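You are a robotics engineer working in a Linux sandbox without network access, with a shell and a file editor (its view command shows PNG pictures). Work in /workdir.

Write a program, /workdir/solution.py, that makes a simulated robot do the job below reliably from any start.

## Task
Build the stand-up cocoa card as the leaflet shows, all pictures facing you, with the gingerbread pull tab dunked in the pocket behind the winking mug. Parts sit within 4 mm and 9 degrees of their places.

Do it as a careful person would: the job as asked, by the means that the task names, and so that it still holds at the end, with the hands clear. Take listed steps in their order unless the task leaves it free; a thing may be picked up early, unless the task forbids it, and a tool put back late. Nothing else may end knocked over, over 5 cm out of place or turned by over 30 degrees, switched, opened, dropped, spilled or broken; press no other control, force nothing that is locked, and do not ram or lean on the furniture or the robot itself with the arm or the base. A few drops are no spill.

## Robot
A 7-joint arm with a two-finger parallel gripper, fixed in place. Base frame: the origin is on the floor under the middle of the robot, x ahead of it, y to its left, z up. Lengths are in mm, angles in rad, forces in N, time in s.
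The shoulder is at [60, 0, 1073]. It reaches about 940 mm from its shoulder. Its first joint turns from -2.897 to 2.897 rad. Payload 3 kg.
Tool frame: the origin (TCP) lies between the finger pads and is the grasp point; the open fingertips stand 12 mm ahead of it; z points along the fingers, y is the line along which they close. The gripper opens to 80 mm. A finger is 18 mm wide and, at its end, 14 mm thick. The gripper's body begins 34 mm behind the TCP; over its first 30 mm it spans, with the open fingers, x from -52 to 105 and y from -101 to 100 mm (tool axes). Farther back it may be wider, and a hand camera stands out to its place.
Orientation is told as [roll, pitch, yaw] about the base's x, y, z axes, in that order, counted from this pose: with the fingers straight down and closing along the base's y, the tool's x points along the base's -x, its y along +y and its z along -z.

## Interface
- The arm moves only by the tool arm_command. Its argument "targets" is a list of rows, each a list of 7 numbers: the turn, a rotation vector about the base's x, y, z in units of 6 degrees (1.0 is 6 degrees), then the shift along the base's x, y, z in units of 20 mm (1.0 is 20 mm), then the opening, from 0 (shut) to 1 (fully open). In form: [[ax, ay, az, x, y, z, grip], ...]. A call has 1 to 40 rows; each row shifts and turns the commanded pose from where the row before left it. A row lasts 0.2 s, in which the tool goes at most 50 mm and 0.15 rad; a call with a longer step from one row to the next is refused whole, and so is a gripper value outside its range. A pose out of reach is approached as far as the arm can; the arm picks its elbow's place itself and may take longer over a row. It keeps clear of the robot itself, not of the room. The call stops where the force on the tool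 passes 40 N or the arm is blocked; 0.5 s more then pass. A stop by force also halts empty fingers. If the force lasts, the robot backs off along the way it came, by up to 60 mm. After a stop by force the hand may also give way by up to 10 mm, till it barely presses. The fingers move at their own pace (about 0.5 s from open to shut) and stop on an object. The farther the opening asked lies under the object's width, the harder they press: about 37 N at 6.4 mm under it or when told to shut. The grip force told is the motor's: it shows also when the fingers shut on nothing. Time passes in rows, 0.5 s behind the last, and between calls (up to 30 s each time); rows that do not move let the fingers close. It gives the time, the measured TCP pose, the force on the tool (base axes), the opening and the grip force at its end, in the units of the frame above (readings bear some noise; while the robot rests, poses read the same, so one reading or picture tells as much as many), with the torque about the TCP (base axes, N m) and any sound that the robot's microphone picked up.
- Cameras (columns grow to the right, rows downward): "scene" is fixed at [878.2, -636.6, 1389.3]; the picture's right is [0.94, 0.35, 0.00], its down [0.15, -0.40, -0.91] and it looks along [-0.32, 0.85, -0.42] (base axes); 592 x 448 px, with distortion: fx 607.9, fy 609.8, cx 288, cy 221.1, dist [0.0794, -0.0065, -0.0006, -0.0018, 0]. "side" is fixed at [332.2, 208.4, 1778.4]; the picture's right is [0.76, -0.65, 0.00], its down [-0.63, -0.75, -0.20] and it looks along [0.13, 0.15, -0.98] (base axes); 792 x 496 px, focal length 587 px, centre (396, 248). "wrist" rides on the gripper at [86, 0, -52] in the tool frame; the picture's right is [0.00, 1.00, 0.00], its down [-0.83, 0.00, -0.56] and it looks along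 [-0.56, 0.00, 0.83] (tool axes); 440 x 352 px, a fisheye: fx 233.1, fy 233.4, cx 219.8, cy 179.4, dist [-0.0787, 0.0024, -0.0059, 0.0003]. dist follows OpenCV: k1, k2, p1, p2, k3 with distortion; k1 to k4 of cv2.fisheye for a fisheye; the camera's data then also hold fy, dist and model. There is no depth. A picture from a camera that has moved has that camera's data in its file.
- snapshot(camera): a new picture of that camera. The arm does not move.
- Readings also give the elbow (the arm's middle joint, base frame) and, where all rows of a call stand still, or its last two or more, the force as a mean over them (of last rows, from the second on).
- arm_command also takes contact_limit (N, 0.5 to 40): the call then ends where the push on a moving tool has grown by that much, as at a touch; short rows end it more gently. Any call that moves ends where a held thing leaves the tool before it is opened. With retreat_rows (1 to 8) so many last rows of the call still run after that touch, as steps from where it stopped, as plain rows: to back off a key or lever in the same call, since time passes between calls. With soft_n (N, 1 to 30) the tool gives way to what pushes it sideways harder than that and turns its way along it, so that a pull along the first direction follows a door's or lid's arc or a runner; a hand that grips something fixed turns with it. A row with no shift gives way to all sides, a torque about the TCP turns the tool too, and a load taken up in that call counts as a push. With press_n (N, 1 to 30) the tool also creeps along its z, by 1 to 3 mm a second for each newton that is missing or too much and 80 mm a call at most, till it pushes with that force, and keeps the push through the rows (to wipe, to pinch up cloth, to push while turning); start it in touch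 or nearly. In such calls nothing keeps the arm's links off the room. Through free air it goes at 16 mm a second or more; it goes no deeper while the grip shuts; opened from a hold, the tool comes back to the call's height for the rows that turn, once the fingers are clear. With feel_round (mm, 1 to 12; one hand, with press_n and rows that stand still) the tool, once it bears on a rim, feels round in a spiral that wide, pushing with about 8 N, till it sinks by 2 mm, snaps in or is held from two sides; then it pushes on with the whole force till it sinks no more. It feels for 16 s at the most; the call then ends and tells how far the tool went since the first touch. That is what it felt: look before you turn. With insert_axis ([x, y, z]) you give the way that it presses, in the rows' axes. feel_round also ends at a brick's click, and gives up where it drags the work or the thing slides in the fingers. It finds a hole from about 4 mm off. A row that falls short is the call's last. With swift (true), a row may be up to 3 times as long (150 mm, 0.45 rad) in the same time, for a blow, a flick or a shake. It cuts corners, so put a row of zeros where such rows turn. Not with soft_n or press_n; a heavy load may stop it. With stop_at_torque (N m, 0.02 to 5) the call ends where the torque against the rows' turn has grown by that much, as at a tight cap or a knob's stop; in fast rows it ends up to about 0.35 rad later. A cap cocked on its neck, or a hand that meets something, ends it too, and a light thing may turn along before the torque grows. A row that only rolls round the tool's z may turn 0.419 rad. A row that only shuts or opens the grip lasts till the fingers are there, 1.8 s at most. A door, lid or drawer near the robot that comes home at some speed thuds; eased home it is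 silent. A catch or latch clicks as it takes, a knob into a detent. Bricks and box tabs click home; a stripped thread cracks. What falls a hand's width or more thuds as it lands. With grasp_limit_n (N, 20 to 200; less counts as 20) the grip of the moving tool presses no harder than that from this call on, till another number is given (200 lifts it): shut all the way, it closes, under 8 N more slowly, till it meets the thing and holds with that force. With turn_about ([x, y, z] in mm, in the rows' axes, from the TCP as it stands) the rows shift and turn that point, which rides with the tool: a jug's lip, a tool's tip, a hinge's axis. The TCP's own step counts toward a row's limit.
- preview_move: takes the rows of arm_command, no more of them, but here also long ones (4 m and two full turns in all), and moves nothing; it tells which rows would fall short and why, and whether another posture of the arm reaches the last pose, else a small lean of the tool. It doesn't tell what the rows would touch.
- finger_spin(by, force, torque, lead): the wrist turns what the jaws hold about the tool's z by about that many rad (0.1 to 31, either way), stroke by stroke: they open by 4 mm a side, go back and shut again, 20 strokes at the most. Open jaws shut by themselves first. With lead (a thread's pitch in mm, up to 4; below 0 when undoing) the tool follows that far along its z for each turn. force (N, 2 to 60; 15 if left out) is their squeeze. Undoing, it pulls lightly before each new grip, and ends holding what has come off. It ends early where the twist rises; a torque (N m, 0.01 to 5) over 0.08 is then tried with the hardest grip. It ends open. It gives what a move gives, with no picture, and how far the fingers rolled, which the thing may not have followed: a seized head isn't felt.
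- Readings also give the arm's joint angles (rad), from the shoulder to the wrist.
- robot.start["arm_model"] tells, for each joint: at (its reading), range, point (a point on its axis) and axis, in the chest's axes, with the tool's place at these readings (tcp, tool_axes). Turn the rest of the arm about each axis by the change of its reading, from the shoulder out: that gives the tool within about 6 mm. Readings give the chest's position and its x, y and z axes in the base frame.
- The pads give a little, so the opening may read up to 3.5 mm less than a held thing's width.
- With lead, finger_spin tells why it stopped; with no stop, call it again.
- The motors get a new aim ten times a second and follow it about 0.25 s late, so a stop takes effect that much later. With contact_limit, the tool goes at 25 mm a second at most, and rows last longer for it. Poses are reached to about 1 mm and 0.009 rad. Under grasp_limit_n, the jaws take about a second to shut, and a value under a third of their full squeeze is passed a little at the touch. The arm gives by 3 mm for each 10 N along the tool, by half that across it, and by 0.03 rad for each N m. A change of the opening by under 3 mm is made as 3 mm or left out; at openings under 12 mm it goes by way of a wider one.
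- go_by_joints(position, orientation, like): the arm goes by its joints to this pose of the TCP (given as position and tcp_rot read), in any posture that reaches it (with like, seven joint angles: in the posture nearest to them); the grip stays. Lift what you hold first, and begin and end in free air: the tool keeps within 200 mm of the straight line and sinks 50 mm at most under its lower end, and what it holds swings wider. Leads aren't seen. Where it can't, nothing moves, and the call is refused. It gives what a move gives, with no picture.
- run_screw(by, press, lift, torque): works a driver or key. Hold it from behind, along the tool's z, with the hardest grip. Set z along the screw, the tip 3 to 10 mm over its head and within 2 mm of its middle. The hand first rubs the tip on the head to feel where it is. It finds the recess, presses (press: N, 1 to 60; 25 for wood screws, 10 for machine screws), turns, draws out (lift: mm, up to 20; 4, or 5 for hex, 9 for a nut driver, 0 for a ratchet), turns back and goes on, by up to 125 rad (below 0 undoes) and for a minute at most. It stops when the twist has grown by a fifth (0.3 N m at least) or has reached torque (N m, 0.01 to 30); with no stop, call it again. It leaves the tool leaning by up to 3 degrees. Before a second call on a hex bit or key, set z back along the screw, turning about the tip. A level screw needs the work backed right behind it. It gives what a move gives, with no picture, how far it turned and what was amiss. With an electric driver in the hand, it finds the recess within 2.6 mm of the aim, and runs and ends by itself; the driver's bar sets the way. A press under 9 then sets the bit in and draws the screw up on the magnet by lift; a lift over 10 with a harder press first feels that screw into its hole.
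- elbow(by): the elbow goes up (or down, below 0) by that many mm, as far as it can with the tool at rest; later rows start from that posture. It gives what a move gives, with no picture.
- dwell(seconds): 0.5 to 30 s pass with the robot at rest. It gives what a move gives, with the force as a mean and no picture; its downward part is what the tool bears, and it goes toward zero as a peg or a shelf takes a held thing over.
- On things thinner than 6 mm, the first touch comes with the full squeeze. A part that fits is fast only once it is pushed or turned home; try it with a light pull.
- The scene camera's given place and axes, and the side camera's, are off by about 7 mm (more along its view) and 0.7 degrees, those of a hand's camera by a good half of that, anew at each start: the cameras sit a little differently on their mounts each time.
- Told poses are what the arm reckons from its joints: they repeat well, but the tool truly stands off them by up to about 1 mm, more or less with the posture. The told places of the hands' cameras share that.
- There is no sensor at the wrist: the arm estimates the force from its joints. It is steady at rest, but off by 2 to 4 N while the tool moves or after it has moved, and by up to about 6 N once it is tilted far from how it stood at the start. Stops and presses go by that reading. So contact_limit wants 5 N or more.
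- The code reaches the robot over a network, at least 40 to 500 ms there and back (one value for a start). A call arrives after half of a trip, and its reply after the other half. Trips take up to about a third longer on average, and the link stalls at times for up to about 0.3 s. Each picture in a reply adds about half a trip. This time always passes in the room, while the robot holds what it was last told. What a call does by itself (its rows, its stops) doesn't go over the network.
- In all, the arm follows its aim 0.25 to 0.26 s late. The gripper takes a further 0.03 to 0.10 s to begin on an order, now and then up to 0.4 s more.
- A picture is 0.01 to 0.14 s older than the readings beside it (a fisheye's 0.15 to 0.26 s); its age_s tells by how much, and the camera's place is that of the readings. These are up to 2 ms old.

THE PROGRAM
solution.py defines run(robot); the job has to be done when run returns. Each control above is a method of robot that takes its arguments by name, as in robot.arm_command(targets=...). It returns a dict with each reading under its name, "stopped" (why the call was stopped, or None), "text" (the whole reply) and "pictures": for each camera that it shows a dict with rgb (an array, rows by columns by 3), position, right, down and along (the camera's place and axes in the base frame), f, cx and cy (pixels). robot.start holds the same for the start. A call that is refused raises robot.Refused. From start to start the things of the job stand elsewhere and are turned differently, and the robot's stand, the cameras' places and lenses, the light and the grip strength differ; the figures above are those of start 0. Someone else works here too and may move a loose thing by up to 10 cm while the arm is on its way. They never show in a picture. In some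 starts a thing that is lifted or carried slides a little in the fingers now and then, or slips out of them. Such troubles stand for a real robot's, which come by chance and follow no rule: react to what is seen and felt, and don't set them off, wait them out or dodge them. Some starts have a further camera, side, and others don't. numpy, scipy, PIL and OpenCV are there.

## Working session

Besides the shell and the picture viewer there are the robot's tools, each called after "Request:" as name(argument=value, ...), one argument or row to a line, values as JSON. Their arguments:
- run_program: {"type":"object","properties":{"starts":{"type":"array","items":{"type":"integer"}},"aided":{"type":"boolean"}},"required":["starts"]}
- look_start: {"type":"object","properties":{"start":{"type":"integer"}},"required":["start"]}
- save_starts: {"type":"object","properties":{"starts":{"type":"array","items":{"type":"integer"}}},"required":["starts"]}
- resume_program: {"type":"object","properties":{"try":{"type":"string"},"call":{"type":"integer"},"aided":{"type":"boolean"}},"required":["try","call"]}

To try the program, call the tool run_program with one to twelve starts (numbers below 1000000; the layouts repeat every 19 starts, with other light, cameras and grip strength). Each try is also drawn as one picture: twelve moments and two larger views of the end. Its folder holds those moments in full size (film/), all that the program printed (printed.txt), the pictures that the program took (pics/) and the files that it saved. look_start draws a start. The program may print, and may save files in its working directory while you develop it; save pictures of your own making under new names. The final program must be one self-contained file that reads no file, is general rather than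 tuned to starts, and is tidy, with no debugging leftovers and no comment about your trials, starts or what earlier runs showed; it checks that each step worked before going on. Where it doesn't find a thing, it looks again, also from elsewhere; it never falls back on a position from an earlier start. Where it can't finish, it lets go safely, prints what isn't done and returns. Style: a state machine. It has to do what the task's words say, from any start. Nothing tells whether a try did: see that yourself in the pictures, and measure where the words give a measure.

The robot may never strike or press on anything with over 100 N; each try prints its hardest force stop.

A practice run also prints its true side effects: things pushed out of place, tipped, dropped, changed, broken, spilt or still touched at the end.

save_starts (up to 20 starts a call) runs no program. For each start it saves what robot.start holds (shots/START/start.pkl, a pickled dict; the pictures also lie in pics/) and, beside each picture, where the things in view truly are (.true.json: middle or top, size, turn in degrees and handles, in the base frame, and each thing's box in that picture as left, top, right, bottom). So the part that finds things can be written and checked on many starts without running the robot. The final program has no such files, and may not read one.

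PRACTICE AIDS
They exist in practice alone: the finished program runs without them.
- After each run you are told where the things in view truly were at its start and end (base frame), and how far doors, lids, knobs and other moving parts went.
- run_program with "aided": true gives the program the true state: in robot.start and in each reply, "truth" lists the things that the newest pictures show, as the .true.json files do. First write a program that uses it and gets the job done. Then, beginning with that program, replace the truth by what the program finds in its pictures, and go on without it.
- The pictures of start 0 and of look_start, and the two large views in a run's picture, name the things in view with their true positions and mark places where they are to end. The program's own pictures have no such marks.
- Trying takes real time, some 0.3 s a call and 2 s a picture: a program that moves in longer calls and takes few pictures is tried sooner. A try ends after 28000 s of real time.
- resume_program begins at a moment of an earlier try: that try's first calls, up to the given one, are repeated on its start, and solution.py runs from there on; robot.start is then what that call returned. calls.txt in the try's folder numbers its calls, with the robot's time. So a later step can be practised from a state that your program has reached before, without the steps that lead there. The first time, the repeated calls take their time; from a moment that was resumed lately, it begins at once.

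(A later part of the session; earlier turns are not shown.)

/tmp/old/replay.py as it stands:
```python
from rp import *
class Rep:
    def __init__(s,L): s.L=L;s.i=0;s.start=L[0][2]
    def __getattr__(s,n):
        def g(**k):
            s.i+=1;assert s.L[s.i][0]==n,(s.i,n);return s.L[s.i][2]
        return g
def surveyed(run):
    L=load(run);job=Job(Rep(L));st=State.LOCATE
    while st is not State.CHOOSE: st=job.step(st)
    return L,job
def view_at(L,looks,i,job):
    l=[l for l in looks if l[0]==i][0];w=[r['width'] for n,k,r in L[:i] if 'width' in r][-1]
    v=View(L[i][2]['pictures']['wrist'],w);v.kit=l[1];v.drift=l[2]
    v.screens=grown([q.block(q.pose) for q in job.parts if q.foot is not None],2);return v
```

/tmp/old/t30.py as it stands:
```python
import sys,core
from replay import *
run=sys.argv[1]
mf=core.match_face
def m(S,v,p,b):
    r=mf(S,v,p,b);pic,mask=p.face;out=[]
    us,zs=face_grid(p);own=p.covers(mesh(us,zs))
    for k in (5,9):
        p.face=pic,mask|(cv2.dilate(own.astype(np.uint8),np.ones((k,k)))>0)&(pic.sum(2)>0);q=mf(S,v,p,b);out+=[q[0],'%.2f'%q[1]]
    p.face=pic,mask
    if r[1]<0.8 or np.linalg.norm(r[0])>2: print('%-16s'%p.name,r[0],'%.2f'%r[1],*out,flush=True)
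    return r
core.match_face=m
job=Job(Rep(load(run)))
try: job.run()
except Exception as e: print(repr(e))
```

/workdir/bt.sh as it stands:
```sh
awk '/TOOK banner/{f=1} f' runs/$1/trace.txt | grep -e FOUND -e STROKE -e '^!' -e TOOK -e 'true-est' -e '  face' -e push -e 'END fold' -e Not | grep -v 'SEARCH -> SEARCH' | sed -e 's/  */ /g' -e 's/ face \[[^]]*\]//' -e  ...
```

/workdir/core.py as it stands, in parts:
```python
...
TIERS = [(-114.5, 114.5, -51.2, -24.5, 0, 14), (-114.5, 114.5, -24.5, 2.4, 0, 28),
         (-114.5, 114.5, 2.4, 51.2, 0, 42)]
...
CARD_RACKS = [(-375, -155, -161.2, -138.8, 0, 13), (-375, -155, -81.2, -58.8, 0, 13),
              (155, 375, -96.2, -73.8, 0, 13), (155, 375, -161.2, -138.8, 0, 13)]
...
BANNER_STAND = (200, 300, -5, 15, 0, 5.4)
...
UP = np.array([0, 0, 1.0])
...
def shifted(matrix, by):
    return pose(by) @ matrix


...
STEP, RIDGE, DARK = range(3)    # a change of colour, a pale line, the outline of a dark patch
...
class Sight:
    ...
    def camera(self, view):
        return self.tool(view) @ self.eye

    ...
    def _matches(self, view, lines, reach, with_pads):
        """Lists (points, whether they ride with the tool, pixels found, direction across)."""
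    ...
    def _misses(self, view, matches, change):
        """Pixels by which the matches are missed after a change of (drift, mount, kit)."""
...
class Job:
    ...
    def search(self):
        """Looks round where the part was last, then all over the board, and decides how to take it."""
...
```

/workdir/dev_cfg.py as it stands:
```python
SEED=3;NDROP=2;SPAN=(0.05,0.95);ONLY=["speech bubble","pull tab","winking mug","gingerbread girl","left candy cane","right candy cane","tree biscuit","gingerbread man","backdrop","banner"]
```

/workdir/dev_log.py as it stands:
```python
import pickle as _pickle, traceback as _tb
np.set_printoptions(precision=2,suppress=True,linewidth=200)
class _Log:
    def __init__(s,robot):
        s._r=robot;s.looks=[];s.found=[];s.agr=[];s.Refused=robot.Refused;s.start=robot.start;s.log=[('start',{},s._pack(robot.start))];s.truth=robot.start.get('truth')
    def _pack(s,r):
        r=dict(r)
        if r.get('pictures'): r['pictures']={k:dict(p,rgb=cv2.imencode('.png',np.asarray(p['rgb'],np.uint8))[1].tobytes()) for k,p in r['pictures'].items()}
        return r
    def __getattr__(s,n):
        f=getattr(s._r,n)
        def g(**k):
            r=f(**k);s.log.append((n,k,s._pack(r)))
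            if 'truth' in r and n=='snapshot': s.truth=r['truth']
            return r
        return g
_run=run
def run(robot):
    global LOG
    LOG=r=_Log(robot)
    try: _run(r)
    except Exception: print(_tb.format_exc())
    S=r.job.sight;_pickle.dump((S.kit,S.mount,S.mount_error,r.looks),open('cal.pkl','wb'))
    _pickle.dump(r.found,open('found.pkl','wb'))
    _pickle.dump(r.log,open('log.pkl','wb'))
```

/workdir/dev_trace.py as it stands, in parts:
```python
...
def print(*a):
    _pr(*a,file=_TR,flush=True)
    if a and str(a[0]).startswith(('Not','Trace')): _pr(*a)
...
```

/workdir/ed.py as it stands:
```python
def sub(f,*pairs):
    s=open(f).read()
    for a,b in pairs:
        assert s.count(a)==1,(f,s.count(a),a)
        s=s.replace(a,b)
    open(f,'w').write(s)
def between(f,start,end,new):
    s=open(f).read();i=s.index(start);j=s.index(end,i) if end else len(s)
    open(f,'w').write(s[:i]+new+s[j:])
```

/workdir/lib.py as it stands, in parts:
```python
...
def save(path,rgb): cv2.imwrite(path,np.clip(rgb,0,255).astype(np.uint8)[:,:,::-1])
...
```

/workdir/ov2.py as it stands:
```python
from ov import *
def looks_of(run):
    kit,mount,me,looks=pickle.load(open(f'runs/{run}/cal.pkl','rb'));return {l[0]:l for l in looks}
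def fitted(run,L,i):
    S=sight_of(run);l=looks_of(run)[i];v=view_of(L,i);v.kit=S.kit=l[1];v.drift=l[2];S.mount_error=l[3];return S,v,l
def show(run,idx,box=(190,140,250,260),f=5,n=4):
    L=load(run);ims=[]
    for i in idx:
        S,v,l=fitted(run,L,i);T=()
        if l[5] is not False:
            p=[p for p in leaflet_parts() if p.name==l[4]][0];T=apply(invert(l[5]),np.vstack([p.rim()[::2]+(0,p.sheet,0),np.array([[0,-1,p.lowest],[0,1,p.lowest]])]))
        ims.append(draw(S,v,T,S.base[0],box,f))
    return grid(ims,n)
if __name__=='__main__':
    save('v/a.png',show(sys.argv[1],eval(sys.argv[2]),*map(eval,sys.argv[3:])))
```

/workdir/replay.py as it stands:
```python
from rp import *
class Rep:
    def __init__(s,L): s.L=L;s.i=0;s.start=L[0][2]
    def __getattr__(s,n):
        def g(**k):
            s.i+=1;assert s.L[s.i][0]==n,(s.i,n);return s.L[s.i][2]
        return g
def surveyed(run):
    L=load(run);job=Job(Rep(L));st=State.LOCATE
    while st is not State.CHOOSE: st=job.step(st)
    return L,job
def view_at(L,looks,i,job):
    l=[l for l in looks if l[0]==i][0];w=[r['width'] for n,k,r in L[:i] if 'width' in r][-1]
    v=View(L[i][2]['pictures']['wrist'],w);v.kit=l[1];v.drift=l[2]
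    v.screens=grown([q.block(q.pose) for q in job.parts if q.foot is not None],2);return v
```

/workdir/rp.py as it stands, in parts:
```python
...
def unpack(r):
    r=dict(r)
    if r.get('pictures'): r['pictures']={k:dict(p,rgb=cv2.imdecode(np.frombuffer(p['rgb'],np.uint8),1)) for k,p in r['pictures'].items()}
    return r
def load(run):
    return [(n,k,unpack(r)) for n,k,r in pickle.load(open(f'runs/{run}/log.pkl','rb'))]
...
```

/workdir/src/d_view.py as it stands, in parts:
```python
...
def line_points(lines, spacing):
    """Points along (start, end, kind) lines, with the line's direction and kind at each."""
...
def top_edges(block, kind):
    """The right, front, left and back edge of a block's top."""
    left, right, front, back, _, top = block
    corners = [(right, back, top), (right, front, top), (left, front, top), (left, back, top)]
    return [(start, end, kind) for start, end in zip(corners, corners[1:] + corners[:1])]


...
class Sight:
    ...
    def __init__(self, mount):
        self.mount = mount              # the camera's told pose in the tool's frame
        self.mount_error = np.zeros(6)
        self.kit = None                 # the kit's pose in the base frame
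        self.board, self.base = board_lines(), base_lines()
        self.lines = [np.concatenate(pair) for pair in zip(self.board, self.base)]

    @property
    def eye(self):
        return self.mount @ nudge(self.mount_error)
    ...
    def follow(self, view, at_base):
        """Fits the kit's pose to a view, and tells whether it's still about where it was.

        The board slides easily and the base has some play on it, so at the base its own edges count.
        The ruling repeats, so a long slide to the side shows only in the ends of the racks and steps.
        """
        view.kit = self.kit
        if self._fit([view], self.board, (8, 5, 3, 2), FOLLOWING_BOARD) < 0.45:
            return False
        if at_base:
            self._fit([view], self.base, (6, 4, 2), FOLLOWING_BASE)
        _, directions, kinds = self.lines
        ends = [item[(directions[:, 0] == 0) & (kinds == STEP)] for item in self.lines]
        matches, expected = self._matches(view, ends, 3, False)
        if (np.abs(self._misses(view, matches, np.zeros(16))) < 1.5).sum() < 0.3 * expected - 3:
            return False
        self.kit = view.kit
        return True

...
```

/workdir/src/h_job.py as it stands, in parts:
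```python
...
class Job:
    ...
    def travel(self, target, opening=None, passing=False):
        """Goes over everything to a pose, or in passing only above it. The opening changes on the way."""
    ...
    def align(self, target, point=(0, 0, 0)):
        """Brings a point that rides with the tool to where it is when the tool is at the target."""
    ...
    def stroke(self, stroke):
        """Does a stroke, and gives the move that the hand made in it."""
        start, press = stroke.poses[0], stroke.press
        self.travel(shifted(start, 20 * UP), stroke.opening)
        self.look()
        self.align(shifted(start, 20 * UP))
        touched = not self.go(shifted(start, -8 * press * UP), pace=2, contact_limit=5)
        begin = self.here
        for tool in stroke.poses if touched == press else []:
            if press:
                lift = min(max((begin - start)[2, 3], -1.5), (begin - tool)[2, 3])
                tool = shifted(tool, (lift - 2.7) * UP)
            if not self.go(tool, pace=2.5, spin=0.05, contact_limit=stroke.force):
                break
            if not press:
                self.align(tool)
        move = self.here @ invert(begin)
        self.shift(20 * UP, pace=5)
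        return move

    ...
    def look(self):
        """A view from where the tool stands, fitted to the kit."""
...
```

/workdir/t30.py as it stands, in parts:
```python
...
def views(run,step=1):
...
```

Request:
run_program(
  starts=[8,16,13],
  aided=true,
)

```text
start 8: the program ran to its end; ended at 493 s after 236 calls; force stops 0; side effects: none; picture: runs/042_start8/film.png
truly, at the start (base frame, mm): gingerbread man cutout middle [658.0, 64.0, 764.0], turned -45.0 degrees; tree biscuit cutout middle [630.0, 183.0, 767.0], turned -45.0 degrees; gingerbread girl cutout middle [583.0, 138.0, 766.0], turned -45.0 degrees; candy cane cutout middle [737.0, 76.0, 773.0], turned -45.0 degrees; snowflake cup cutout middle [311.0, 410.0, 770.0], turned -45.0 degrees; marshmallow cup cutout middle [219.0, 503.0, 770.0], turned -45.0 degrees; candy cane cutout middle [618.0, 103.0, 773.0], turned -45.0 degrees; cream topped mug cutout middle [376.0, 459.0, 777.0], turned -45.0 degrees; dotted mug cutout middle [270.0, 565.0, 773.0], turned -45.0 degrees; winking mug cutout middle [327.0, 513.0, 773.0], turned -45.0 degrees; speech bubble cutout middle [704.0, 110.0, 784.0], turned -45.0 degrees; gingerbread pull tab middle [665.0, 146.0, 784.0], turned -45.0 degrees; snowflake backdrop middle [397.0, 581.0, 795.0], turned -45.0 degrees; folded greeting banner middle [739.0, 202.0, 773.0], turned -45.0 degrees; green project board middle [530.0, 346.0, 755.0], turned -45.0 degrees; stepped card base middle [559.0, 375.0, 762.0], turned -45.0 degrees
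truly, at the end (base frame, mm): gingerbread man cutout middle [481.0, 397.0, 765.0], turned -45.0 degrees; tree biscuit cutout middle [530.0, 348.0, 768.0], turned -45.0 degrees; gingerbread girl cutout middle [579.0, 299.0, 767.0], turned -44.0 degrees; candy cane cutout middle [737.0, 76.0, 773.0], turned -45.0 degrees; snowflake cup cutout middle [311.0, 410.0, 770.0], turned -45.0 degrees; marshmallow cup cutout middle [219.0, 503.0, 770.0], turned -45.0 degrees; candy cane cutout middle [618.0, 103.0, 773.0], turned -45.0 degrees; cream topped mug cutout middle [376.0, 459.0, 777.0], turned -45.0 degrees; dotted mug cutout middle [270.0, 565.0, 773.0], turned -45.0 degrees; winking mug cutout middle [327.0, 513.0, 773.0], turned -45.0 degrees; speech bubble cutout middle [703.0, 110.0, 784.0], turned -45.0 degrees; gingerbread pull tab middle [664.0, 145.0, 784.0], turned -45.0 degrees; snowflake backdrop middle [403.0, 586.0, 795.0], turned -45.0 degrees; folded greeting banner middle [739.0, 201.0, 773.0], turned -45.0 degrees; paint pot middle [919.0, -127.0, 754.0], turned -45.0 degrees; white tray middle [1032.0, 0.0, 744.0], turned -45.0 degrees
Not done: the left candy cane (the arm couldn't go on safely).
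Not done: the right candy cane (the arm couldn't go on safely).
Not done: the winking mug (the arm couldn't go on safely).
Not done: the pull tab (the arm couldn't go on safely).
Not done: the speech bubble (the arm couldn't go on safely).
Not done: the backdrop (the arm couldn't go on safely).
Not done: the banner (the arm couldn't go on safely).

start 16: the program ran to its end; ended at 466 s after 242 calls; force stops 0; side effects: none; picture: runs/042_start16/film.png
truly, at the start (base frame, mm): gingerbread man cutout middle [693.0, 170.0, 764.0], turned -45.0 degrees; tree biscuit cutout middle [666.0, 289.0, 767.0], turned -45.0 degrees; gingerbread girl cutout middle [619.0, 244.0, 766.0], turned -45.0 degrees; candy cane cutout middle [772.0, 182.0, 773.0], turned -45.0 degrees; snowflake cup cutout middle [346.0, 517.0, 770.0], turned -45.0 degrees; marshmallow cup cutout middle [254.0, 609.0, 770.0], turned -45.0 degrees; candy cane cutout middle [654.0, 209.0, 773.0], turned -45.0 degrees; cream topped mug cutout middle [411.0, 565.0, 777.0], turned -45.0 degrees; dotted mug cutout middle [305.0, 671.0, 773.0], turned -45.0 degrees; winking mug cutout middle [362.0, 619.0, 773.0], turned -45.0 degrees; speech bubble cutout middle [739.0, 216.0, 784.0], turned -45.0 degrees; gingerbread pull tab middle [700.0, 252.0, 784.0], turned -45.0 degrees; snowflake backdrop middle [433.0, 687.0, 795.0], turned -45.0 degrees; folded greeting banner middle [774.0, 308.0, 773.0], turned -45.0 degrees
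truly, at the end (base frame, mm): gingerbread man cutout middle [517.0, 505.0, 765.0], turned -46.0 degrees; tree biscuit cutout middle [565.0, 456.0, 768.0], turned -45.0 degrees; gingerbread girl cutout middle [615.0, 405.0, 767.0], turned -45.0 degrees; candy cane cutout middle [772.0, 182.0, 773.0], turned -45.0 degrees; snowflake cup cutout middle [346.0, 516.0, 770.0], turned -45.0 degrees; marshmallow cup cutout middle [254.0, 609.0, 770.0], turned -45.0 degrees; candy cane cutout middle [653.0, 209.0, 773.0], turned -45.0 degrees; cream topped mug cutout middle [411.0, 565.0, 777.0], turned -45.0 degrees; dotted mug cutout middle [305.0, 671.0, 773.0], turned -45.0 degrees; winking mug cutout middle [362.0, 619.0, 773.0], turned -45.0 degrees; speech bubble cutout middle [739.0, 215.0, 784.0], turned -45.0 degrees; gingerbread pull tab middle [699.0, 251.0, 784.0], turned -45.0 degrees; snowflake backdrop middle [438.0, 692.0, 795.0], turned -45.0 degrees; folded greeting banner middle [774.0, 307.0, 773.0], turned -45.0 degrees; paint pot middle [955.0, -21.0, 754.0], turned -45.0 degrees; white tray middle [1068.0, 106.0, 744.0], turned -45.0 degrees
Not done: the left candy cane (the arm couldn't go on safely).
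Not done: the right candy cane (the arm couldn't go on safely).
Not done: the winking mug (the arm couldn't go on safely).
Not done: the pull tab (the arm couldn't go on safely).
Not done: the speech bubble (the arm couldn't go on safely).
Not done: the backdrop (the arm couldn't go on safely).
Not done: the banner (the arm couldn't go on safely).

start 13: the program ran to its end; ended at 494 s after 270 calls; force stops 0; side effects: none; picture: runs/042_start13/film.png
truly, at the start (base frame, mm): gingerbread man cutout middle [693.0, -42.0, 764.0], turned -45.0 degrees; tree biscuit cutout middle [666.0, 77.0, 767.0], turned -45.0 degrees; gingerbread girl cutout middle [619.0, 32.0, 766.0], turned -45.0 degrees; candy cane cutout middle [772.0, -30.0, 773.0], turned -45.0 degrees; snowflake cup cutout middle [346.0, 304.0, 770.0], turned -45.0 degrees; marshmallow cup cutout middle [254.0, 396.0, 770.0], turned -45.0 degrees; candy cane cutout middle [654.0, -3.0, 773.0], turned -45.0 degrees; cream topped mug cutout middle [411.0, 352.0, 777.0], turned -45.0 degrees; dotted mug cutout middle [305.0, 459.0, 773.0], turned -45.0 degrees; winking mug cutout middle [362.0, 407.0, 773.0], turned -45.0 degrees; speech bubble cutout middle [739.0, 4.0, 784.0], turned -45.0 degrees; gingerbread pull tab middle [700.0, 40.0, 784.0], turned -45.0 degrees; snowflake backdrop middle [433.0, 475.0, 795.0], turned -45.0 degrees; folded greeting banner middle [774.0, 95.0, 773.0], turned -45.0 degrees; stepped card base middle [594.0, 269.0, 762.0], turned -45.0 degrees; green project board middle [566.0, 240.0, 755.0], turned -45.0 degrees
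truly, at the end (base frame, mm): gingerbread man cutout middle [516.0, 292.0, 765.0], turned -45.0 degrees; tree biscuit cutout middle [565.0, 242.0, 768.0], turned -45.0 degrees; gingerbread girl cutout middle [615.0, 192.0, 767.0], turned -45.0 degrees; candy cane cutout middle [772.0, -30.0, 773.0], turned -45.0 degrees; snowflake cup cutout middle [346.0, 304.0, 770.0], turned -45.0 degrees; marshmallow cup cutout middle [254.0, 396.0, 770.0], turned -45.0 degrees; candy cane cutout middle [515.0, 330.0, 788.0], turned -45.0 degrees; cream topped mug cutout middle [411.0, 352.0, 777.0], turned -45.0 degrees; dotted mug cutout middle [305.0, 459.0, 773.0], turned -45.0 degrees; winking mug cutout middle [362.0, 407.0, 773.0], turned -45.0 degrees; speech bubble cutout middle [739.0, 4.0, 784.0], turned -45.0 degrees; gingerbread pull tab middle [699.0, 39.0, 784.0], turned -45.0 degrees; snowflake backdrop middle [438.0, 480.0, 795.0], turned -45.0 degrees; folded greeting banner middle [774.0, 95.0, 773.0], turned -45.0 degrees; paint pot middle [955.0, -233.0, 754.0], turned -45.0 degrees
Not done: the right candy cane (the arm couldn't go on safely).
Not done: the winking mug (the arm couldn't go on safely).
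Not done: the pull tab (the arm couldn't go on safely).
Not done: the speech bubble (the arm couldn't go on safely).
Not done: the backdrop (the arm couldn't go on safely).
Not done: the banner (the arm couldn't go on safely).
```

```bash
cd /workdir && grep -h spot runs/042_start*/trace.txt | awk '{printf "%s ",$NF}'; echo; for s in 8 16 13; do echo == $s; ./bt.sh 042_start$s 200 | grep -v -e 'stand true' -e 'STROKE push' | head -36; done
```

```text
0.1 0.3 0.11 -0.47 -0.03 0.22 0.18 0.26 -0.22 0.32 0.3 0.14 -0.18 
== 8
== 16
== 13
```

```bash
cd /workdir && for s in 8 16 13; do grep '^!' runs/042_start$s/trace.txt | head -4 | cut -c1-100; done; grep -B3 -m1 astray runs/042_start8/trace.txt | cut -c1-120; python3 - <<'E'
from rp import *
import re
ims=[]
for s in (8,16,13):
    i=int(re.search(r'astray (\d+)',open(f'runs/042_start{s}/trace.txt').read()).group(1))
    L=pickle.load(open(f'runs/042_start{s}/log.pkl','rb'));ims.append(unpack(L[i][2])['pictures']['wrist']['rgb'])
save('v/a.png',np.hstack(ims))
E
```

```text
! look astray 137 [np.float64(0.8322981366459627)]
! #137 left candy cane TAKE -> LOCATE [339. -85.  83.]
! #148 left candy cane LOCATE -> TAKE [-36. -70. 250.]
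! look astray 151 [np.float64(0.8331273176761433)]
! look astray 143 [np.float64(0.80375)]
! #143 left candy cane TAKE -> LOCATE [339. -84.  83.]
! #154 left candy cane LOCATE -> TAKE [-55. -60. 210.]
! look astray 157 [np.float64(0.8058007566204287)]
! look astray 171 [np.float64(0.8009950248756219)]
! #171 right candy cane TAKE -> LOCATE [338. -85.  83.]
! #182 right candy cane LOCATE -> TAKE [-44. -59. 229.]
! look astray 185 [np.float64(0.8143939393939394)]
     face gingerbread girl [-0.35 -0.34] 0.92
  #134 t240 [0.86] [ 340.9 -106.   110.3] stand true-est [ 0.6 -0.9 -0.6] yaw 0 tilt 0
     spot left candy cane -0.18
! look astray 137 [np.float64(0.8322981366459627)]
```

View /workdir/v/a.png

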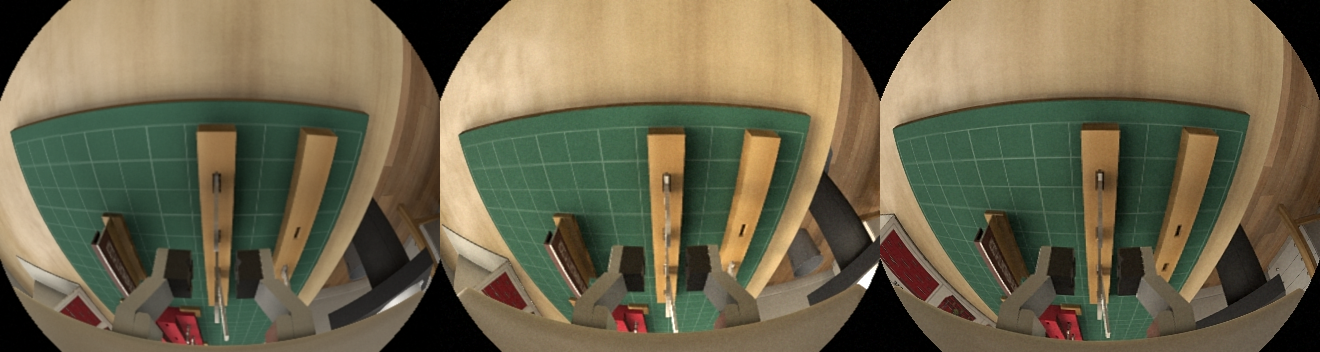

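```bash
cd /workdir && cat > t32.py <<'E'
from t30 import *
res={}
for run in sys.argv[1:]:
    last=0;out=[]
    for i,s,view,b in views(run):
        if b is not None: last=b[0]
        P,D,Kd=s.lines;e=(D[:,0]==0)&(Kd==STEP);row=[i,last,s.camera(view)[0,3]]
        for use,reach in ((e,3),(e&(np.abs(P[:,0])<385),3),(e,2)):
            m,n=s._matches(view,[x[use] for x in s.lines],reach,False)
            row+=[n,(np.abs(s._misses(view,m,np.zeros(16)))<1.5).sum()]
        out.append(row)
    res[run]=np.array(out,float)
pickle.dump(res,open('/tmp/t32.pkl','wb'))
o=np.vstack(list(res.values()))
for k in range(3):
    n,h=o[:,3+2*k],o[:,4+2*k];ok=np.abs(o[:,1])<4;off=np.abs(o[:,1])>8;big=n>=12
    print(k,'ok',np.percentile((h/np.maximum(n,1))[ok&big],[0,.3,1,5,50]),'off',np.percentile((h/np.maximum(n,1))[off&big],[50,90,100]),'false',(h<0.3*n-3)[ok].sum(),ok.sum(),'caught',(h<0.3*n-3)[off].mean())
E
timeout 570 python3 t32.py 035_start7 035_start8 035_start16 034_start4 034_start20 034_start25 034_start21 034_start11 034_start5
```

```text
0 ok [0.13 0.15 0.35 0.62 0.89] off [0.14 0.27 0.47] false 8 1160 caught 0.7578947368421053
1 ok [0.32 0.44 0.48 0.67 0.88] off [0.14 0.27 0.47] false 0 1160 caught 0.7578947368421053
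2 ok [0.32 0.41 0.54 0.7  0.93] off [0.19 0.32 0.53] false 0 1160 caught 0.5684210526315789
```

```bash
cd /workdir && python3 - <<'E'
from ed import *
sub('src/d_view.py',('''        _, directions, kinds = self.lines
        ends = [item[(directions[:, 0] == 0) & (kinds == STEP)] for item in self.lines]
        matches, expected = self._matches(view, ends, 3, False)
''','''        matches, expected = self._matches(view, self.ends, 3, False)
'''),('< 0.3 * expected - 3','< 0.25 * expected - 3'),
('''zip(self.board, self.base)]
''','''zip(self.board, self.base)]
        self.ends = line_points([edge for block in TIERS + CARD_RACKS + [BANNER_STAND]
                                 for edge in top_edges(block, STEP)[::2]], 3)
'''))
E
sed -i 's/for use,reach in ((e,3).*/for use,reach in [(None,3)]*3:/; s/\[x\[use\] for x in s.lines\]/s.ends/; s/0.3\*n-3/0.25*n-3/g; s/for k in range(3)/for k in range(1)/' t32.py
python3 build.py dev_trace.py dev_log.py dev_cfg.py dev_ban.py && python3 -c "import solution"; rm -f trace.txt; timeout 500 python3 t32.py 035_start7 035_start16 034_start4 034_start20 034_start25 034_start21 042_start8 042_start13
```

```text
0 ok [0.21 0.43 0.52 0.68 0.89] off [0.13 0.23 0.4 ] false 0 781 caught 0.6842105263157895
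```

Request:
run_program(
  starts=[8,16,13],
  aided=true,
)

```text
start 8: the program ran to its end; ended at 936 s after 534 calls; force stops 0; side effects: none; picture: runs/043_start8/film.png
truly, at the start (base frame, mm): gingerbread man cutout middle [658.0, 64.0, 764.0], turned -45.0 degrees; tree biscuit cutout middle [630.0, 183.0, 767.0], turned -45.0 degrees; gingerbread girl cutout middle [583.0, 138.0, 766.0], turned -45.0 degrees; candy cane cutout middle [737.0, 76.0, 773.0], turned -45.0 degrees; snowflake cup cutout middle [311.0, 410.0, 770.0], turned -45.0 degrees; marshmallow cup cutout middle [219.0, 503.0, 770.0], turned -45.0 degrees; candy cane cutout middle [618.0, 103.0, 773.0], turned -45.0 degrees; cream topped mug cutout middle [376.0, 459.0, 777.0], turned -45.0 degrees; dotted mug cutout middle [270.0, 565.0, 773.0], turned -45.0 degrees; winking mug cutout middle [327.0, 513.0, 773.0], turned -45.0 degrees; speech bubble cutout middle [704.0, 110.0, 784.0], turned -45.0 degrees; gingerbread pull tab middle [665.0, 146.0, 784.0], turned -45.0 degrees; snowflake backdrop middle [397.0, 581.0, 795.0], turned -45.0 degrees; folded greeting banner middle [739.0, 202.0, 773.0], turned -45.0 degrees; green project board middle [530.0, 346.0, 755.0], turned -45.0 degrees; stepped card base middle [559.0, 375.0, 762.0], turned -45.0 degrees
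truly, at the end (base frame, mm): gingerbread man cutout middle [480.0, 398.0, 765.0], turned -45.0 degrees; tree biscuit cutout middle [529.0, 349.0, 768.0], turned -45.0 degrees; gingerbread girl cutout middle [579.0, 298.0, 767.0], turned -45.0 degrees; candy cane cutout middle [479.0, 437.0, 788.0], turned -45.0 degrees; snowflake cup cutout middle [311.0, 410.0, 770.0], turned -45.0 degrees; marshmallow cup cutout middle [219.0, 503.0, 770.0], turned -45.0 degrees; candy cane cutout middle [619.0, 297.0, 788.0], turned -45.0 degrees; cream topped mug cutout middle [376.0, 459.0, 777.0], turned -45.0 degrees; dotted mug cutout middle [270.0, 565.0, 773.0], turned -45.0 degrees; winking mug cutout middle [610.0, 351.0, 802.0], turned -45.0 degrees; speech bubble cutout middle [637.0, 317.0, 813.0], turned -45.0 degrees; gingerbread pull tab middle [615.0, 350.0, 829.0], turned -45.0 degrees; snowflake backdrop middle [588.0, 404.0, 824.0], turned -45.0 degrees; folded greeting banner middle [418.0, 234.0, 740.0], turned -45.0 degrees; green project board middle [530.0, 346.0, 755.0], turned -45.0 degrees; stepped card base middle [558.0, 374.0, 762.0], turned -45.0 degrees
Not done: the banner (it fell and wasn't found).

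start 16: the program ran to its end; ended at 880 s after 520 calls; force stops 0; side effects: none; picture: runs/043_start16/film.png
truly, at the start (base frame, mm): gingerbread man cutout middle [693.0, 170.0, 764.0], turned -45.0 degrees; tree biscuit cutout middle [666.0, 289.0, 767.0], turned -45.0 degrees; gingerbread girl cutout middle [619.0, 244.0, 766.0], turned -45.0 degrees; candy cane cutout middle [772.0, 182.0, 773.0], turned -45.0 degrees; snowflake cup cutout middle [346.0, 517.0, 770.0], turned -45.0 degrees; marshmallow cup cutout middle [254.0, 609.0, 770.0], turned -45.0 degrees; candy cane cutout middle [654.0, 209.0, 773.0], turned -45.0 degrees; cream topped mug cutout middle [411.0, 565.0, 777.0], turned -45.0 degrees; dotted mug cutout middle [305.0, 671.0, 773.0], turned -45.0 degrees; winking mug cutout middle [362.0, 619.0, 773.0], turned -45.0 degrees; speech bubble cutout middle [739.0, 216.0, 784.0], turned -45.0 degrees; gingerbread pull tab middle [700.0, 252.0, 784.0], turned -45.0 degrees; snowflake backdrop middle [433.0, 687.0, 795.0], turned -45.0 degrees; folded greeting banner middle [774.0, 308.0, 773.0], turned -45.0 degrees
truly, at the end (base frame, mm): gingerbread man cutout middle [516.0, 505.0, 765.0], turned -45.0 degrees; tree biscuit cutout middle [565.0, 455.0, 768.0], turned -45.0 degrees; gingerbread girl cutout middle [615.0, 405.0, 767.0], turned -45.0 degrees; candy cane cutout middle [655.0, 403.0, 788.0], turned -45.0 degrees; snowflake cup cutout middle [347.0, 517.0, 770.0], turned -45.0 degrees; marshmallow cup cutout middle [255.0, 610.0, 770.0], turned -45.0 degrees; candy cane cutout middle [517.0, 543.0, 788.0], turned -45.0 degrees; cream topped mug cutout middle [412.0, 565.0, 777.0], turned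 -45.0 degrees; dotted mug cutout middle [306.0, 672.0, 773.0], turned -45.0 degrees; winking mug cutout middle [646.0, 457.0, 802.0], turned -45.0 degrees; speech bubble cutout middle [676.0, 425.0, 813.0], turned -45.0 degrees; gingerbread pull tab middle [650.0, 456.0, 829.0], turned -45.0 degrees; snowflake backdrop middle [625.0, 510.0, 824.0], turned -45.0 degrees; folded greeting banner middle [456.0, 339.0, 740.0], turned -45.0 degrees; green project board middle [566.0, 453.0, 755.0], turned -45.0 degrees; stepped card base middle [594.0, 480.0, 762.0], turned -45.0 degrees
Not done: the banner (it fell and wasn't found).

start 13: the program ran to its end; ended at 821 s after 528 calls; force stops 0; side effects: none; picture: runs/043_start13/film.png
truly, at the start (base frame, mm): gingerbread man cutout middle [693.0, -42.0, 764.0], turned -45.0 degrees; tree biscuit cutout middle [666.0, 77.0, 767.0], turned -45.0 degrees; gingerbread girl cutout middle [619.0, 32.0, 766.0], turned -45.0 degrees; candy cane cutout middle [772.0, -30.0, 773.0], turned -45.0 degrees; snowflake cup cutout middle [346.0, 304.0, 770.0], turned -45.0 degrees; marshmallow cup cutout middle [254.0, 396.0, 770.0], turned -45.0 degrees; candy cane cutout middle [654.0, -3.0, 773.0], turned -45.0 degrees; cream topped mug cutout middle [411.0, 352.0, 777.0], turned -45.0 degrees; dotted mug cutout middle [305.0, 459.0, 773.0], turned -45.0 degrees; winking mug cutout middle [362.0, 407.0, 773.0], turned -45.0 degrees; speech bubble cutout middle [739.0, 4.0, 784.0], turned -45.0 degrees; gingerbread pull tab middle [700.0, 40.0, 784.0], turned -45.0 degrees; snowflake backdrop middle [433.0, 475.0, 795.0], turned -45.0 degrees; folded greeting banner middle [774.0, 95.0,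 773.0], turned -45.0 degrees; stepped card base middle [594.0, 269.0, 762.0], turned -45.0 degrees; green project board middle [566.0, 240.0, 755.0], turned -45.0 degrees
truly, at the end (base frame, mm): gingerbread man cutout middle [520.0, 297.0, 765.0], turned -45.0 degrees; tree biscuit cutout middle [569.0, 248.0, 768.0], turned -45.0 degrees; gingerbread girl cutout middle [620.0, 198.0, 767.0], turned -45.0 degrees; candy cane cutout middle [521.0, 335.0, 788.0], turned -45.0 degrees; snowflake cup cutout middle [351.0, 309.0, 770.0], turned -45.0 degrees; marshmallow cup cutout middle [259.0, 401.0, 770.0], turned -45.0 degrees; candy cane cutout middle [661.0, 198.0, 788.0], turned -45.0 degrees; cream topped mug cutout middle [417.0, 358.0, 777.0], turned -45.0 degrees; dotted mug cutout middle [310.0, 463.0, 773.0], turned -45.0 degrees; winking mug cutout middle [649.0, 251.0, 802.0], turned -45.0 degrees; speech bubble cutout middle [681.0, 218.0, 813.0], turned -45.0 degrees; gingerbread pull tab middle [655.0, 251.0, 829.0], turned -45.0 degrees; snowflake backdrop middle [629.0, 304.0, 824.0], turned -45.0 degrees; folded greeting banner middle [453.0, 128.0, 736.0], turned -45.0 degrees; green project board middle [569.0, 244.0, 755.0], turned -45.0 degrees; stepped card base middle [598.0, 273.0, 762.0], turned -45.0 degrees
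Not done: the banner (it fell and wasn't found).
```

```bash
cd /workdir && ls runs | tail -3
```

```text
043_start13
043_start16
043_start8
```

```bash
cd /workdir && for s in 8 16 13; do echo == $s; ./bt.sh 043_start$s 200 | grep -v -e 'STROKE push' | awk '/FOUND #[0-9]* -/{n++; if(n>1) next} {print}' | head -24; grep 'END fold' runs/043_start$s/trace.txt; done
```

```text
== 8
TOOK banner [-0.3 0. 19.4] tilt 0 0.0 0.0 w 6.5 24.1
! #346 banner CARRY -> SEARCH [ -22. -113. 80.]
FOUND #355 3.07 [ 33. -102. 5.] up [0. 0.99 0.17] [-0.5 -0.8 -1.9] yaw 0 tilt 90
FOUND #364 3.14 [ 33. -102. 4.] up [0. 0.99 0.12] [ 1.3 -0. -1.5] yaw 0 tilt 90
 stand true-est [ 1.1 -1.1 -1.5] yaw 0 tilt 90
STROKE press at [ 82. -105. 20.] by [-33. -56. 0.] twist 0 yaw -90 lean -15
FOUND #382 3.13 [ -0. -155. 4.] up [0.02 0.99 0.14] [ 1.2 0.3 -1.7] yaw -1 tilt 90
 stand true-est [ 0.8 -0.9 -1.7] yaw -1 tilt 90
 stand true-est [ 0.8 -39. -1.7] yaw 0 tilt 90
! look astray 413 [np.float64(0.4444444444444444)]
! #413 banner ROLL -> LOCATE [ 0. -228. 22.]
! #422 banner LOCATE -> SEARCH [-42. -78. 249.]
FOUND #431 0.52 [ 2. -196. 5.] up [-0. -0.23 -0.97] [-2.8 -2.6 -5.7] yaw 0 tilt 0
FOUND #439 0.56 [ -1. -195. 6.] up [-0. -0.25 -0.97] [ 2.4 -2.1 -6.4] yaw 0 tilt 0
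FOUND #447 0.60 [ 0. -196. 4.] up [-0. -0.3 -0.95] [-0.9 -2.9 -4.6] yaw 0 tilt 0
FOUND #459 -0.25 [-46. -51. 17.] up [-0. -0.1 0.99] [ 47.2 -145.4 -17.5] yaw 0 tilt 0
! #507 banner SEARCH -> GIVE_UP [239. 3. 95.]
 face gingerbread man [-0. -0.65] 0.87
 face tree biscuit [-0.39 -1.05] 0.95
 face gingerbread girl [ 0.4 -1.42] 0.95
 face left candy cane [-1.11 -0.7 ] 0.80
 face right candy cane [ 0.6 -0.56] 0.88
 face winking mug [ 0.4 -0.23] 0.86
 face pull tab [1.19 0.5 ] 0.87
END folded greeting  [   0. -198.   -1.] 0.0 0 [-11.   9.]
== 16
TOOK banner [-0.2 0. 19.3] tilt 0 0.0 0.0 w 6.7 19.8
! #342 banner CARRY -> SEARCH [ 133. -113. 79.]
FOUND #351 2.23 [ 174. -107. 4.] up [0.02 0.99 0.14] [-0.4 -0.9 -1.6] yaw 0 tilt 90
 stand true-est [ 2.2 -1.9 -1.6] yaw 0 tilt 90
STROKE press at [ 213. -107. 21.] by [-174. -51. 0.] twist 0 yaw -90 lean 24
FOUND #368 2.88 [ 3. -159. 4.] up [-0.05 0.99 0.13] [ 2.5 0.3 -1.5] yaw 2 tilt 90
 stand true-est [ 1.3 -1.6 -1.5] yaw 2 tilt 90
 stand true-est [ 2. -35. -1.5] yaw -1 tilt 90
! look astray 399 [np.float64(0.4077669902912621)]
! #399 banner ROLL -> LOCATE [ 4. -230. 23.]
! #408 banner LOCATE -> SEARCH [-56. -61. 210.]
FOUND #417 0.75 [ 5. -196. 9.] up [ 0. -0.04 -1. ] [-3.2 -1.5 -9.8] yaw 0 tilt 0
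FOUND #425 0.51 [ 6. -196. 8.] up [ 0.03 -0.18 -0.98] [-0.7 -1.2 -8.4] yaw 0 tilt 0
FOUND #433 0.49 [ 8. -196. 4.] up [-0.01 -0.28 -0.96] [-5.7 -1.8 -4.8] yaw 0 tilt 0
FOUND #445 -0.39 [-50. -52. 17.] up [ 0. -0.1 1. ] [ 55.2 -145. -17.7] yaw 0 tilt 0
! #493 banner SEARCH -> GIVE_UP [240. 1. 97.]
 face gingerbread man [-0.5 -0.13] 0.86
 face tree biscuit [-1.27 -0.76] 0.94
 face gingerbread girl [-0.84 -1.26] 0.88
 face left candy cane [0.06 0.46] 0.90
 face right candy cane [ 0.54 -0.5 ] 0.88
 face winking mug [ 0.22 -0.12] 0.83
 face pull tab [0.45 1.16] 0.78
 face speech bubble [-0.54 1.1 ] 0.73
END folded greeting  [   2.1 -197.3   -1. ] 0.0 0 [-11.   9.]
== 13
TOOK banner [-0.3 0. 19.2] tilt 0 0.0 0.0 w 6.5 20.4
! #323 banner CARRY -> SEARCH [ 10. -114. 80.]
FOUND #332 3.01 [ 69. -102. 4.] up [-0.01 0.99 0.16] [-1.3 -0.6 -1.7] yaw 0 tilt 90
FOUND #341 3.08 [ 69. -102. 4.] up [-0. 0.99 0.15] [ 2.2 -0.4 -1.7] yaw 0 tilt 90
 stand true-est [ 0.4 -1.8 -1.7] yaw 0 tilt 90
STROKE press at [ 118. -111. 20.] by [-69. -56. 0.] twist 0 yaw -90 lean -15
FOUND #358 3.09 [ -1. -157. 4.] up [-0.01 0.99 0.12] [-2.1 -0.6 -1.4] yaw 0 tilt 90
 stand true-est [-0.3 -2.2 -1.4] yaw 0 tilt 90
 stand true-est [ 0.4 -38.6 -1.4] yaw 0 tilt 90
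! stopped #384  changed by as much as was asked; the commanded pos
! look astray 388 [np.float64(0.39893617021276595)]
! #388 banner ROLL -> LOCATE [ -1. -229. 21.]
! #397 banner LOCATE -> SEARCH [-35. -57. 229.]
FOUND #406 -0.50 [ -4. -197. 11.] up [-0.01 0.23 -0.97] [ 1.4 -6.9 -16.2] yaw 0 tilt 45
! #482 banner SEARCH -> GIVE_UP [240. 1. 95.]
 face gingerbread man [-0.41 0.66] 0.78
 face tree biscuit [-0.71 -0.3 ] 0.95
 face gingerbread girl [-0.02 -0.53] 0.90
 face left candy cane [ 0.26 -0.72] 0.55
 face right candy cane [-0.25 3.56] 0.52
 face right candy cane [0.4 2.35] 0.52
 face winking mug [-0.64 -0.08] 0.91
 face pull tab [0.52 1.53] 0.76
 face speech bubble [-0.65 2.49] 0.61
END folded greeting  [   0.  -205.1   -5. ] 0.0 45 [-15.   5.]
```

```bash
cd /workdir && python3 - <<'E'
from ed import *
sub('src/h_job.py',('''        self.travel(shifted(start, 20 * UP), stroke.opening)
        self.look()
        self.align(shifted(start, 20 * UP))
''','''        hover = shifted(start, max(45 - start[2, 3], 20) * UP)
        self.travel(hover, stroke.opening)
        self.look()
        self.align(hover)
'''))
E
echo 'SEED=4;NDROP=2;SPAN=(0.05,0.95);ONLY=["speech bubble","pull tab","winking mug","left candy cane","right candy cane","backdrop","banner"]' > dev_cfg.py; python3 build.py dev_trace.py dev_log.py dev_cfg.py dev_ban.py && python3 -c "import solution"; rm -f trace.txt
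```

```text
(no output)
```

Request:
run_program(
  starts=[8,16,13],
  aided=true,
)

```text
start 8: the program ran to its end; ended at 1082 s after 591 calls; force stops 3, the hardest at 53 N; side effects: none; picture: runs/044_start8/film.png
truly, at the start (base frame, mm): gingerbread man cutout middle [658.0, 64.0, 764.0], turned -45.0 degrees; tree biscuit cutout middle [630.0, 183.0, 767.0], turned -45.0 degrees; gingerbread girl cutout middle [583.0, 138.0, 766.0], turned -45.0 degrees; candy cane cutout middle [737.0, 76.0, 773.0], turned -45.0 degrees; snowflake cup cutout middle [311.0, 410.0, 770.0], turned -45.0 degrees; marshmallow cup cutout middle [219.0, 503.0, 770.0], turned -45.0 degrees; candy cane cutout middle [618.0, 103.0, 773.0], turned -45.0 degrees; cream topped mug cutout middle [376.0, 459.0, 777.0], turned -45.0 degrees; dotted mug cutout middle [270.0, 565.0, 773.0], turned -45.0 degrees; winking mug cutout middle [327.0, 513.0, 773.0], turned -45.0 degrees; speech bubble cutout middle [704.0, 110.0, 784.0], turned -45.0 degrees; gingerbread pull tab middle [665.0, 146.0, 784.0], turned -45.0 degrees; snowflake backdrop middle [397.0, 581.0, 795.0], turned -45.0 degrees; folded greeting banner middle [739.0, 202.0, 773.0], turned -45.0 degrees; green project board middle [530.0, 346.0, 755.0], turned -45.0 degrees; stepped card base middle [559.0, 375.0, 762.0], turned -45.0 degrees
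truly, at the end (base frame, mm): gingerbread man cutout middle [658.0, 64.0, 764.0], turned -45.0 degrees; tree biscuit cutout middle [630.0, 183.0, 767.0], turned -45.0 degrees; gingerbread girl cutout middle [583.0, 138.0, 766.0], turned -45.0 degrees; candy cane cutout middle [618.0, 298.0, 788.0], turned -45.0 degrees; snowflake cup cutout middle [311.0, 410.0, 770.0], turned -45.0 degrees; marshmallow cup cutout middle [219.0, 503.0, 770.0], turned -45.0 degrees; candy cane cutout middle [479.0, 438.0, 788.0], turned -45.0 degrees; cream topped mug cutout middle [376.0, 459.0, 777.0], turned -45.0 degrees; dotted mug cutout middle [269.0, 565.0, 773.0], turned -45.0 degrees; winking mug cutout middle [609.0, 352.0, 802.0], turned -45.0 degrees; speech bubble cutout middle [640.0, 319.0, 813.0], turned -45.0 degrees; gingerbread pull tab middle [613.0, 352.0, 829.0], turned -45.0 degrees; snowflake backdrop middle [588.0, 405.0, 824.0], turned -45.0 degrees; folded greeting banner middle [411.0, 225.0, 733.0], turned 135.0 degrees; green project board middle [530.0, 346.0, 755.0], turned -45.0 degrees; stepped card base middle [557.0, 375.0, 762.0], turned -45.0 degrees
Not done: the banner (it fell and wasn't found).

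start 16: the program ran to its end; ended at 771 s after 463 calls; force stops 0; side effects: none; picture: runs/044_start16/film.png
truly, at the start (base frame, mm): gingerbread man cutout middle [693.0, 170.0, 764.0], turned -45.0 degrees; tree biscuit cutout middle [666.0, 289.0, 767.0], turned -45.0 degrees; gingerbread girl cutout middle [619.0, 244.0, 766.0], turned -45.0 degrees; candy cane cutout middle [772.0, 182.0, 773.0], turned -45.0 degrees; snowflake cup cutout middle [346.0, 517.0, 770.0], turned -45.0 degrees; marshmallow cup cutout middle [254.0, 609.0, 770.0], turned -45.0 degrees; candy cane cutout middle [654.0, 209.0, 773.0], turned -45.0 degrees; cream topped mug cutout middle [411.0, 565.0, 777.0], turned -45.0 degrees; dotted mug cutout middle [305.0, 671.0, 773.0], turned -45.0 degrees; winking mug cutout middle [362.0, 619.0, 773.0], turned -45.0 degrees; speech bubble cutout middle [739.0, 216.0, 784.0], turned -45.0 degrees; gingerbread pull tab middle [700.0, 252.0, 784.0], turned -45.0 degrees; snowflake backdrop middle [433.0, 687.0, 795.0], turned -45.0 degrees; folded greeting banner middle [774.0, 308.0, 773.0], turned -45.0 degrees
truly, at the end (base frame, mm): gingerbread man cutout middle [694.0, 171.0, 764.0], turned -45.0 degrees; tree biscuit cutout middle [667.0, 290.0, 767.0], turned -45.0 degrees; gingerbread girl cutout middle [620.0, 245.0, 766.0], turned -45.0 degrees; candy cane cutout middle [517.0, 545.0, 788.0], turned -46.0 degrees; snowflake cup cutout middle [348.0, 518.0, 770.0], turned -45.0 degrees; marshmallow cup cutout middle [256.0, 611.0, 770.0], turned -45.0 degrees; candy cane cutout middle [655.0, 406.0, 788.0], turned -45.0 degrees; cream topped mug cutout middle [413.0, 566.0, 777.0], turned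 -45.0 degrees; dotted mug cutout middle [307.0, 673.0, 773.0], turned -45.0 degrees; winking mug cutout middle [646.0, 459.0, 802.0], turned -45.0 degrees; speech bubble cutout middle [674.0, 425.0, 813.0], turned -45.0 degrees; gingerbread pull tab middle [650.0, 459.0, 829.0], turned -45.0 degrees; snowflake backdrop middle [625.0, 512.0, 824.0], turned -45.0 degrees; folded greeting banner middle [588.0, 549.0, 867.0], turned -45.0 degrees; green project board middle [567.0, 454.0, 755.0], turned -45.0 degrees; stepped card base middle [595.0, 482.0, 762.0], turned -45.0 degrees

start 13: the program ran to its end; ended at 1182 s after 704 calls; force stops 0; side effects: none; picture: runs/044_start13/film.png
truly, at the start (base frame, mm): gingerbread man cutout middle [693.0, -42.0, 764.0], turned -45.0 degrees; tree biscuit cutout middle [666.0, 77.0, 767.0], turned -45.0 degrees; gingerbread girl cutout middle [619.0, 32.0, 766.0], turned -45.0 degrees; candy cane cutout middle [772.0, -30.0, 773.0], turned -45.0 degrees; snowflake cup cutout middle [346.0, 304.0, 770.0], turned -45.0 degrees; marshmallow cup cutout middle [254.0, 396.0, 770.0], turned -45.0 degrees; candy cane cutout middle [654.0, -3.0, 773.0], turned -45.0 degrees; cream topped mug cutout middle [411.0, 352.0, 777.0], turned -45.0 degrees; dotted mug cutout middle [305.0, 459.0, 773.0], turned -45.0 degrees; winking mug cutout middle [362.0, 407.0, 773.0], turned -45.0 degrees; speech bubble cutout middle [739.0, 4.0, 784.0], turned -45.0 degrees; gingerbread pull tab middle [700.0, 40.0, 784.0], turned -45.0 degrees; snowflake backdrop middle [433.0, 475.0, 795.0], turned -45.0 degrees; folded greeting banner middle [774.0, 95.0, 773.0], turned -45.0 degrees; stepped card base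 middle [594.0, 269.0, 762.0], turned -45.0 degrees; green project board middle [566.0, 240.0, 755.0], turned -45.0 degrees
truly, at the end (base frame, mm): gingerbread man cutout middle [693.0, -43.0, 764.0], turned -45.0 degrees; tree biscuit cutout middle [665.0, 77.0, 767.0], turned -45.0 degrees; gingerbread girl cutout middle [618.0, 32.0, 766.0], turned -45.0 degrees; candy cane cutout middle [516.0, 332.0, 788.0], turned -45.0 degrees; snowflake cup cutout middle [346.0, 304.0, 770.0], turned -45.0 degrees; marshmallow cup cutout middle [254.0, 396.0, 770.0], turned -45.0 degrees; candy cane cutout middle [654.0, 193.0, 788.0], turned -45.0 degrees; cream topped mug cutout middle [411.0, 352.0, 777.0], turned -45.0 degrees; dotted mug cutout middle [305.0, 459.0, 773.0], turned -45.0 degrees; winking mug cutout middle [645.0, 246.0, 802.0], turned -45.0 degrees; speech bubble cutout middle [675.0, 215.0, 813.0], turned -45.0 degrees; gingerbread pull tab middle [650.0, 245.0, 829.0], turned -45.0 degrees; snowflake backdrop middle [624.0, 299.0, 824.0], turned -45.0 degrees; folded greeting banner middle [683.0, 105.0, 744.0], turned -57.0 degrees; green project board middle [565.0, 240.0, 755.0], turned -45.0 degrees; stepped card base middle [594.0, 269.0, 762.0], turned -45.0 degrees
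Not done: the banner (picking up the banner didn't work in 24 tries).
```

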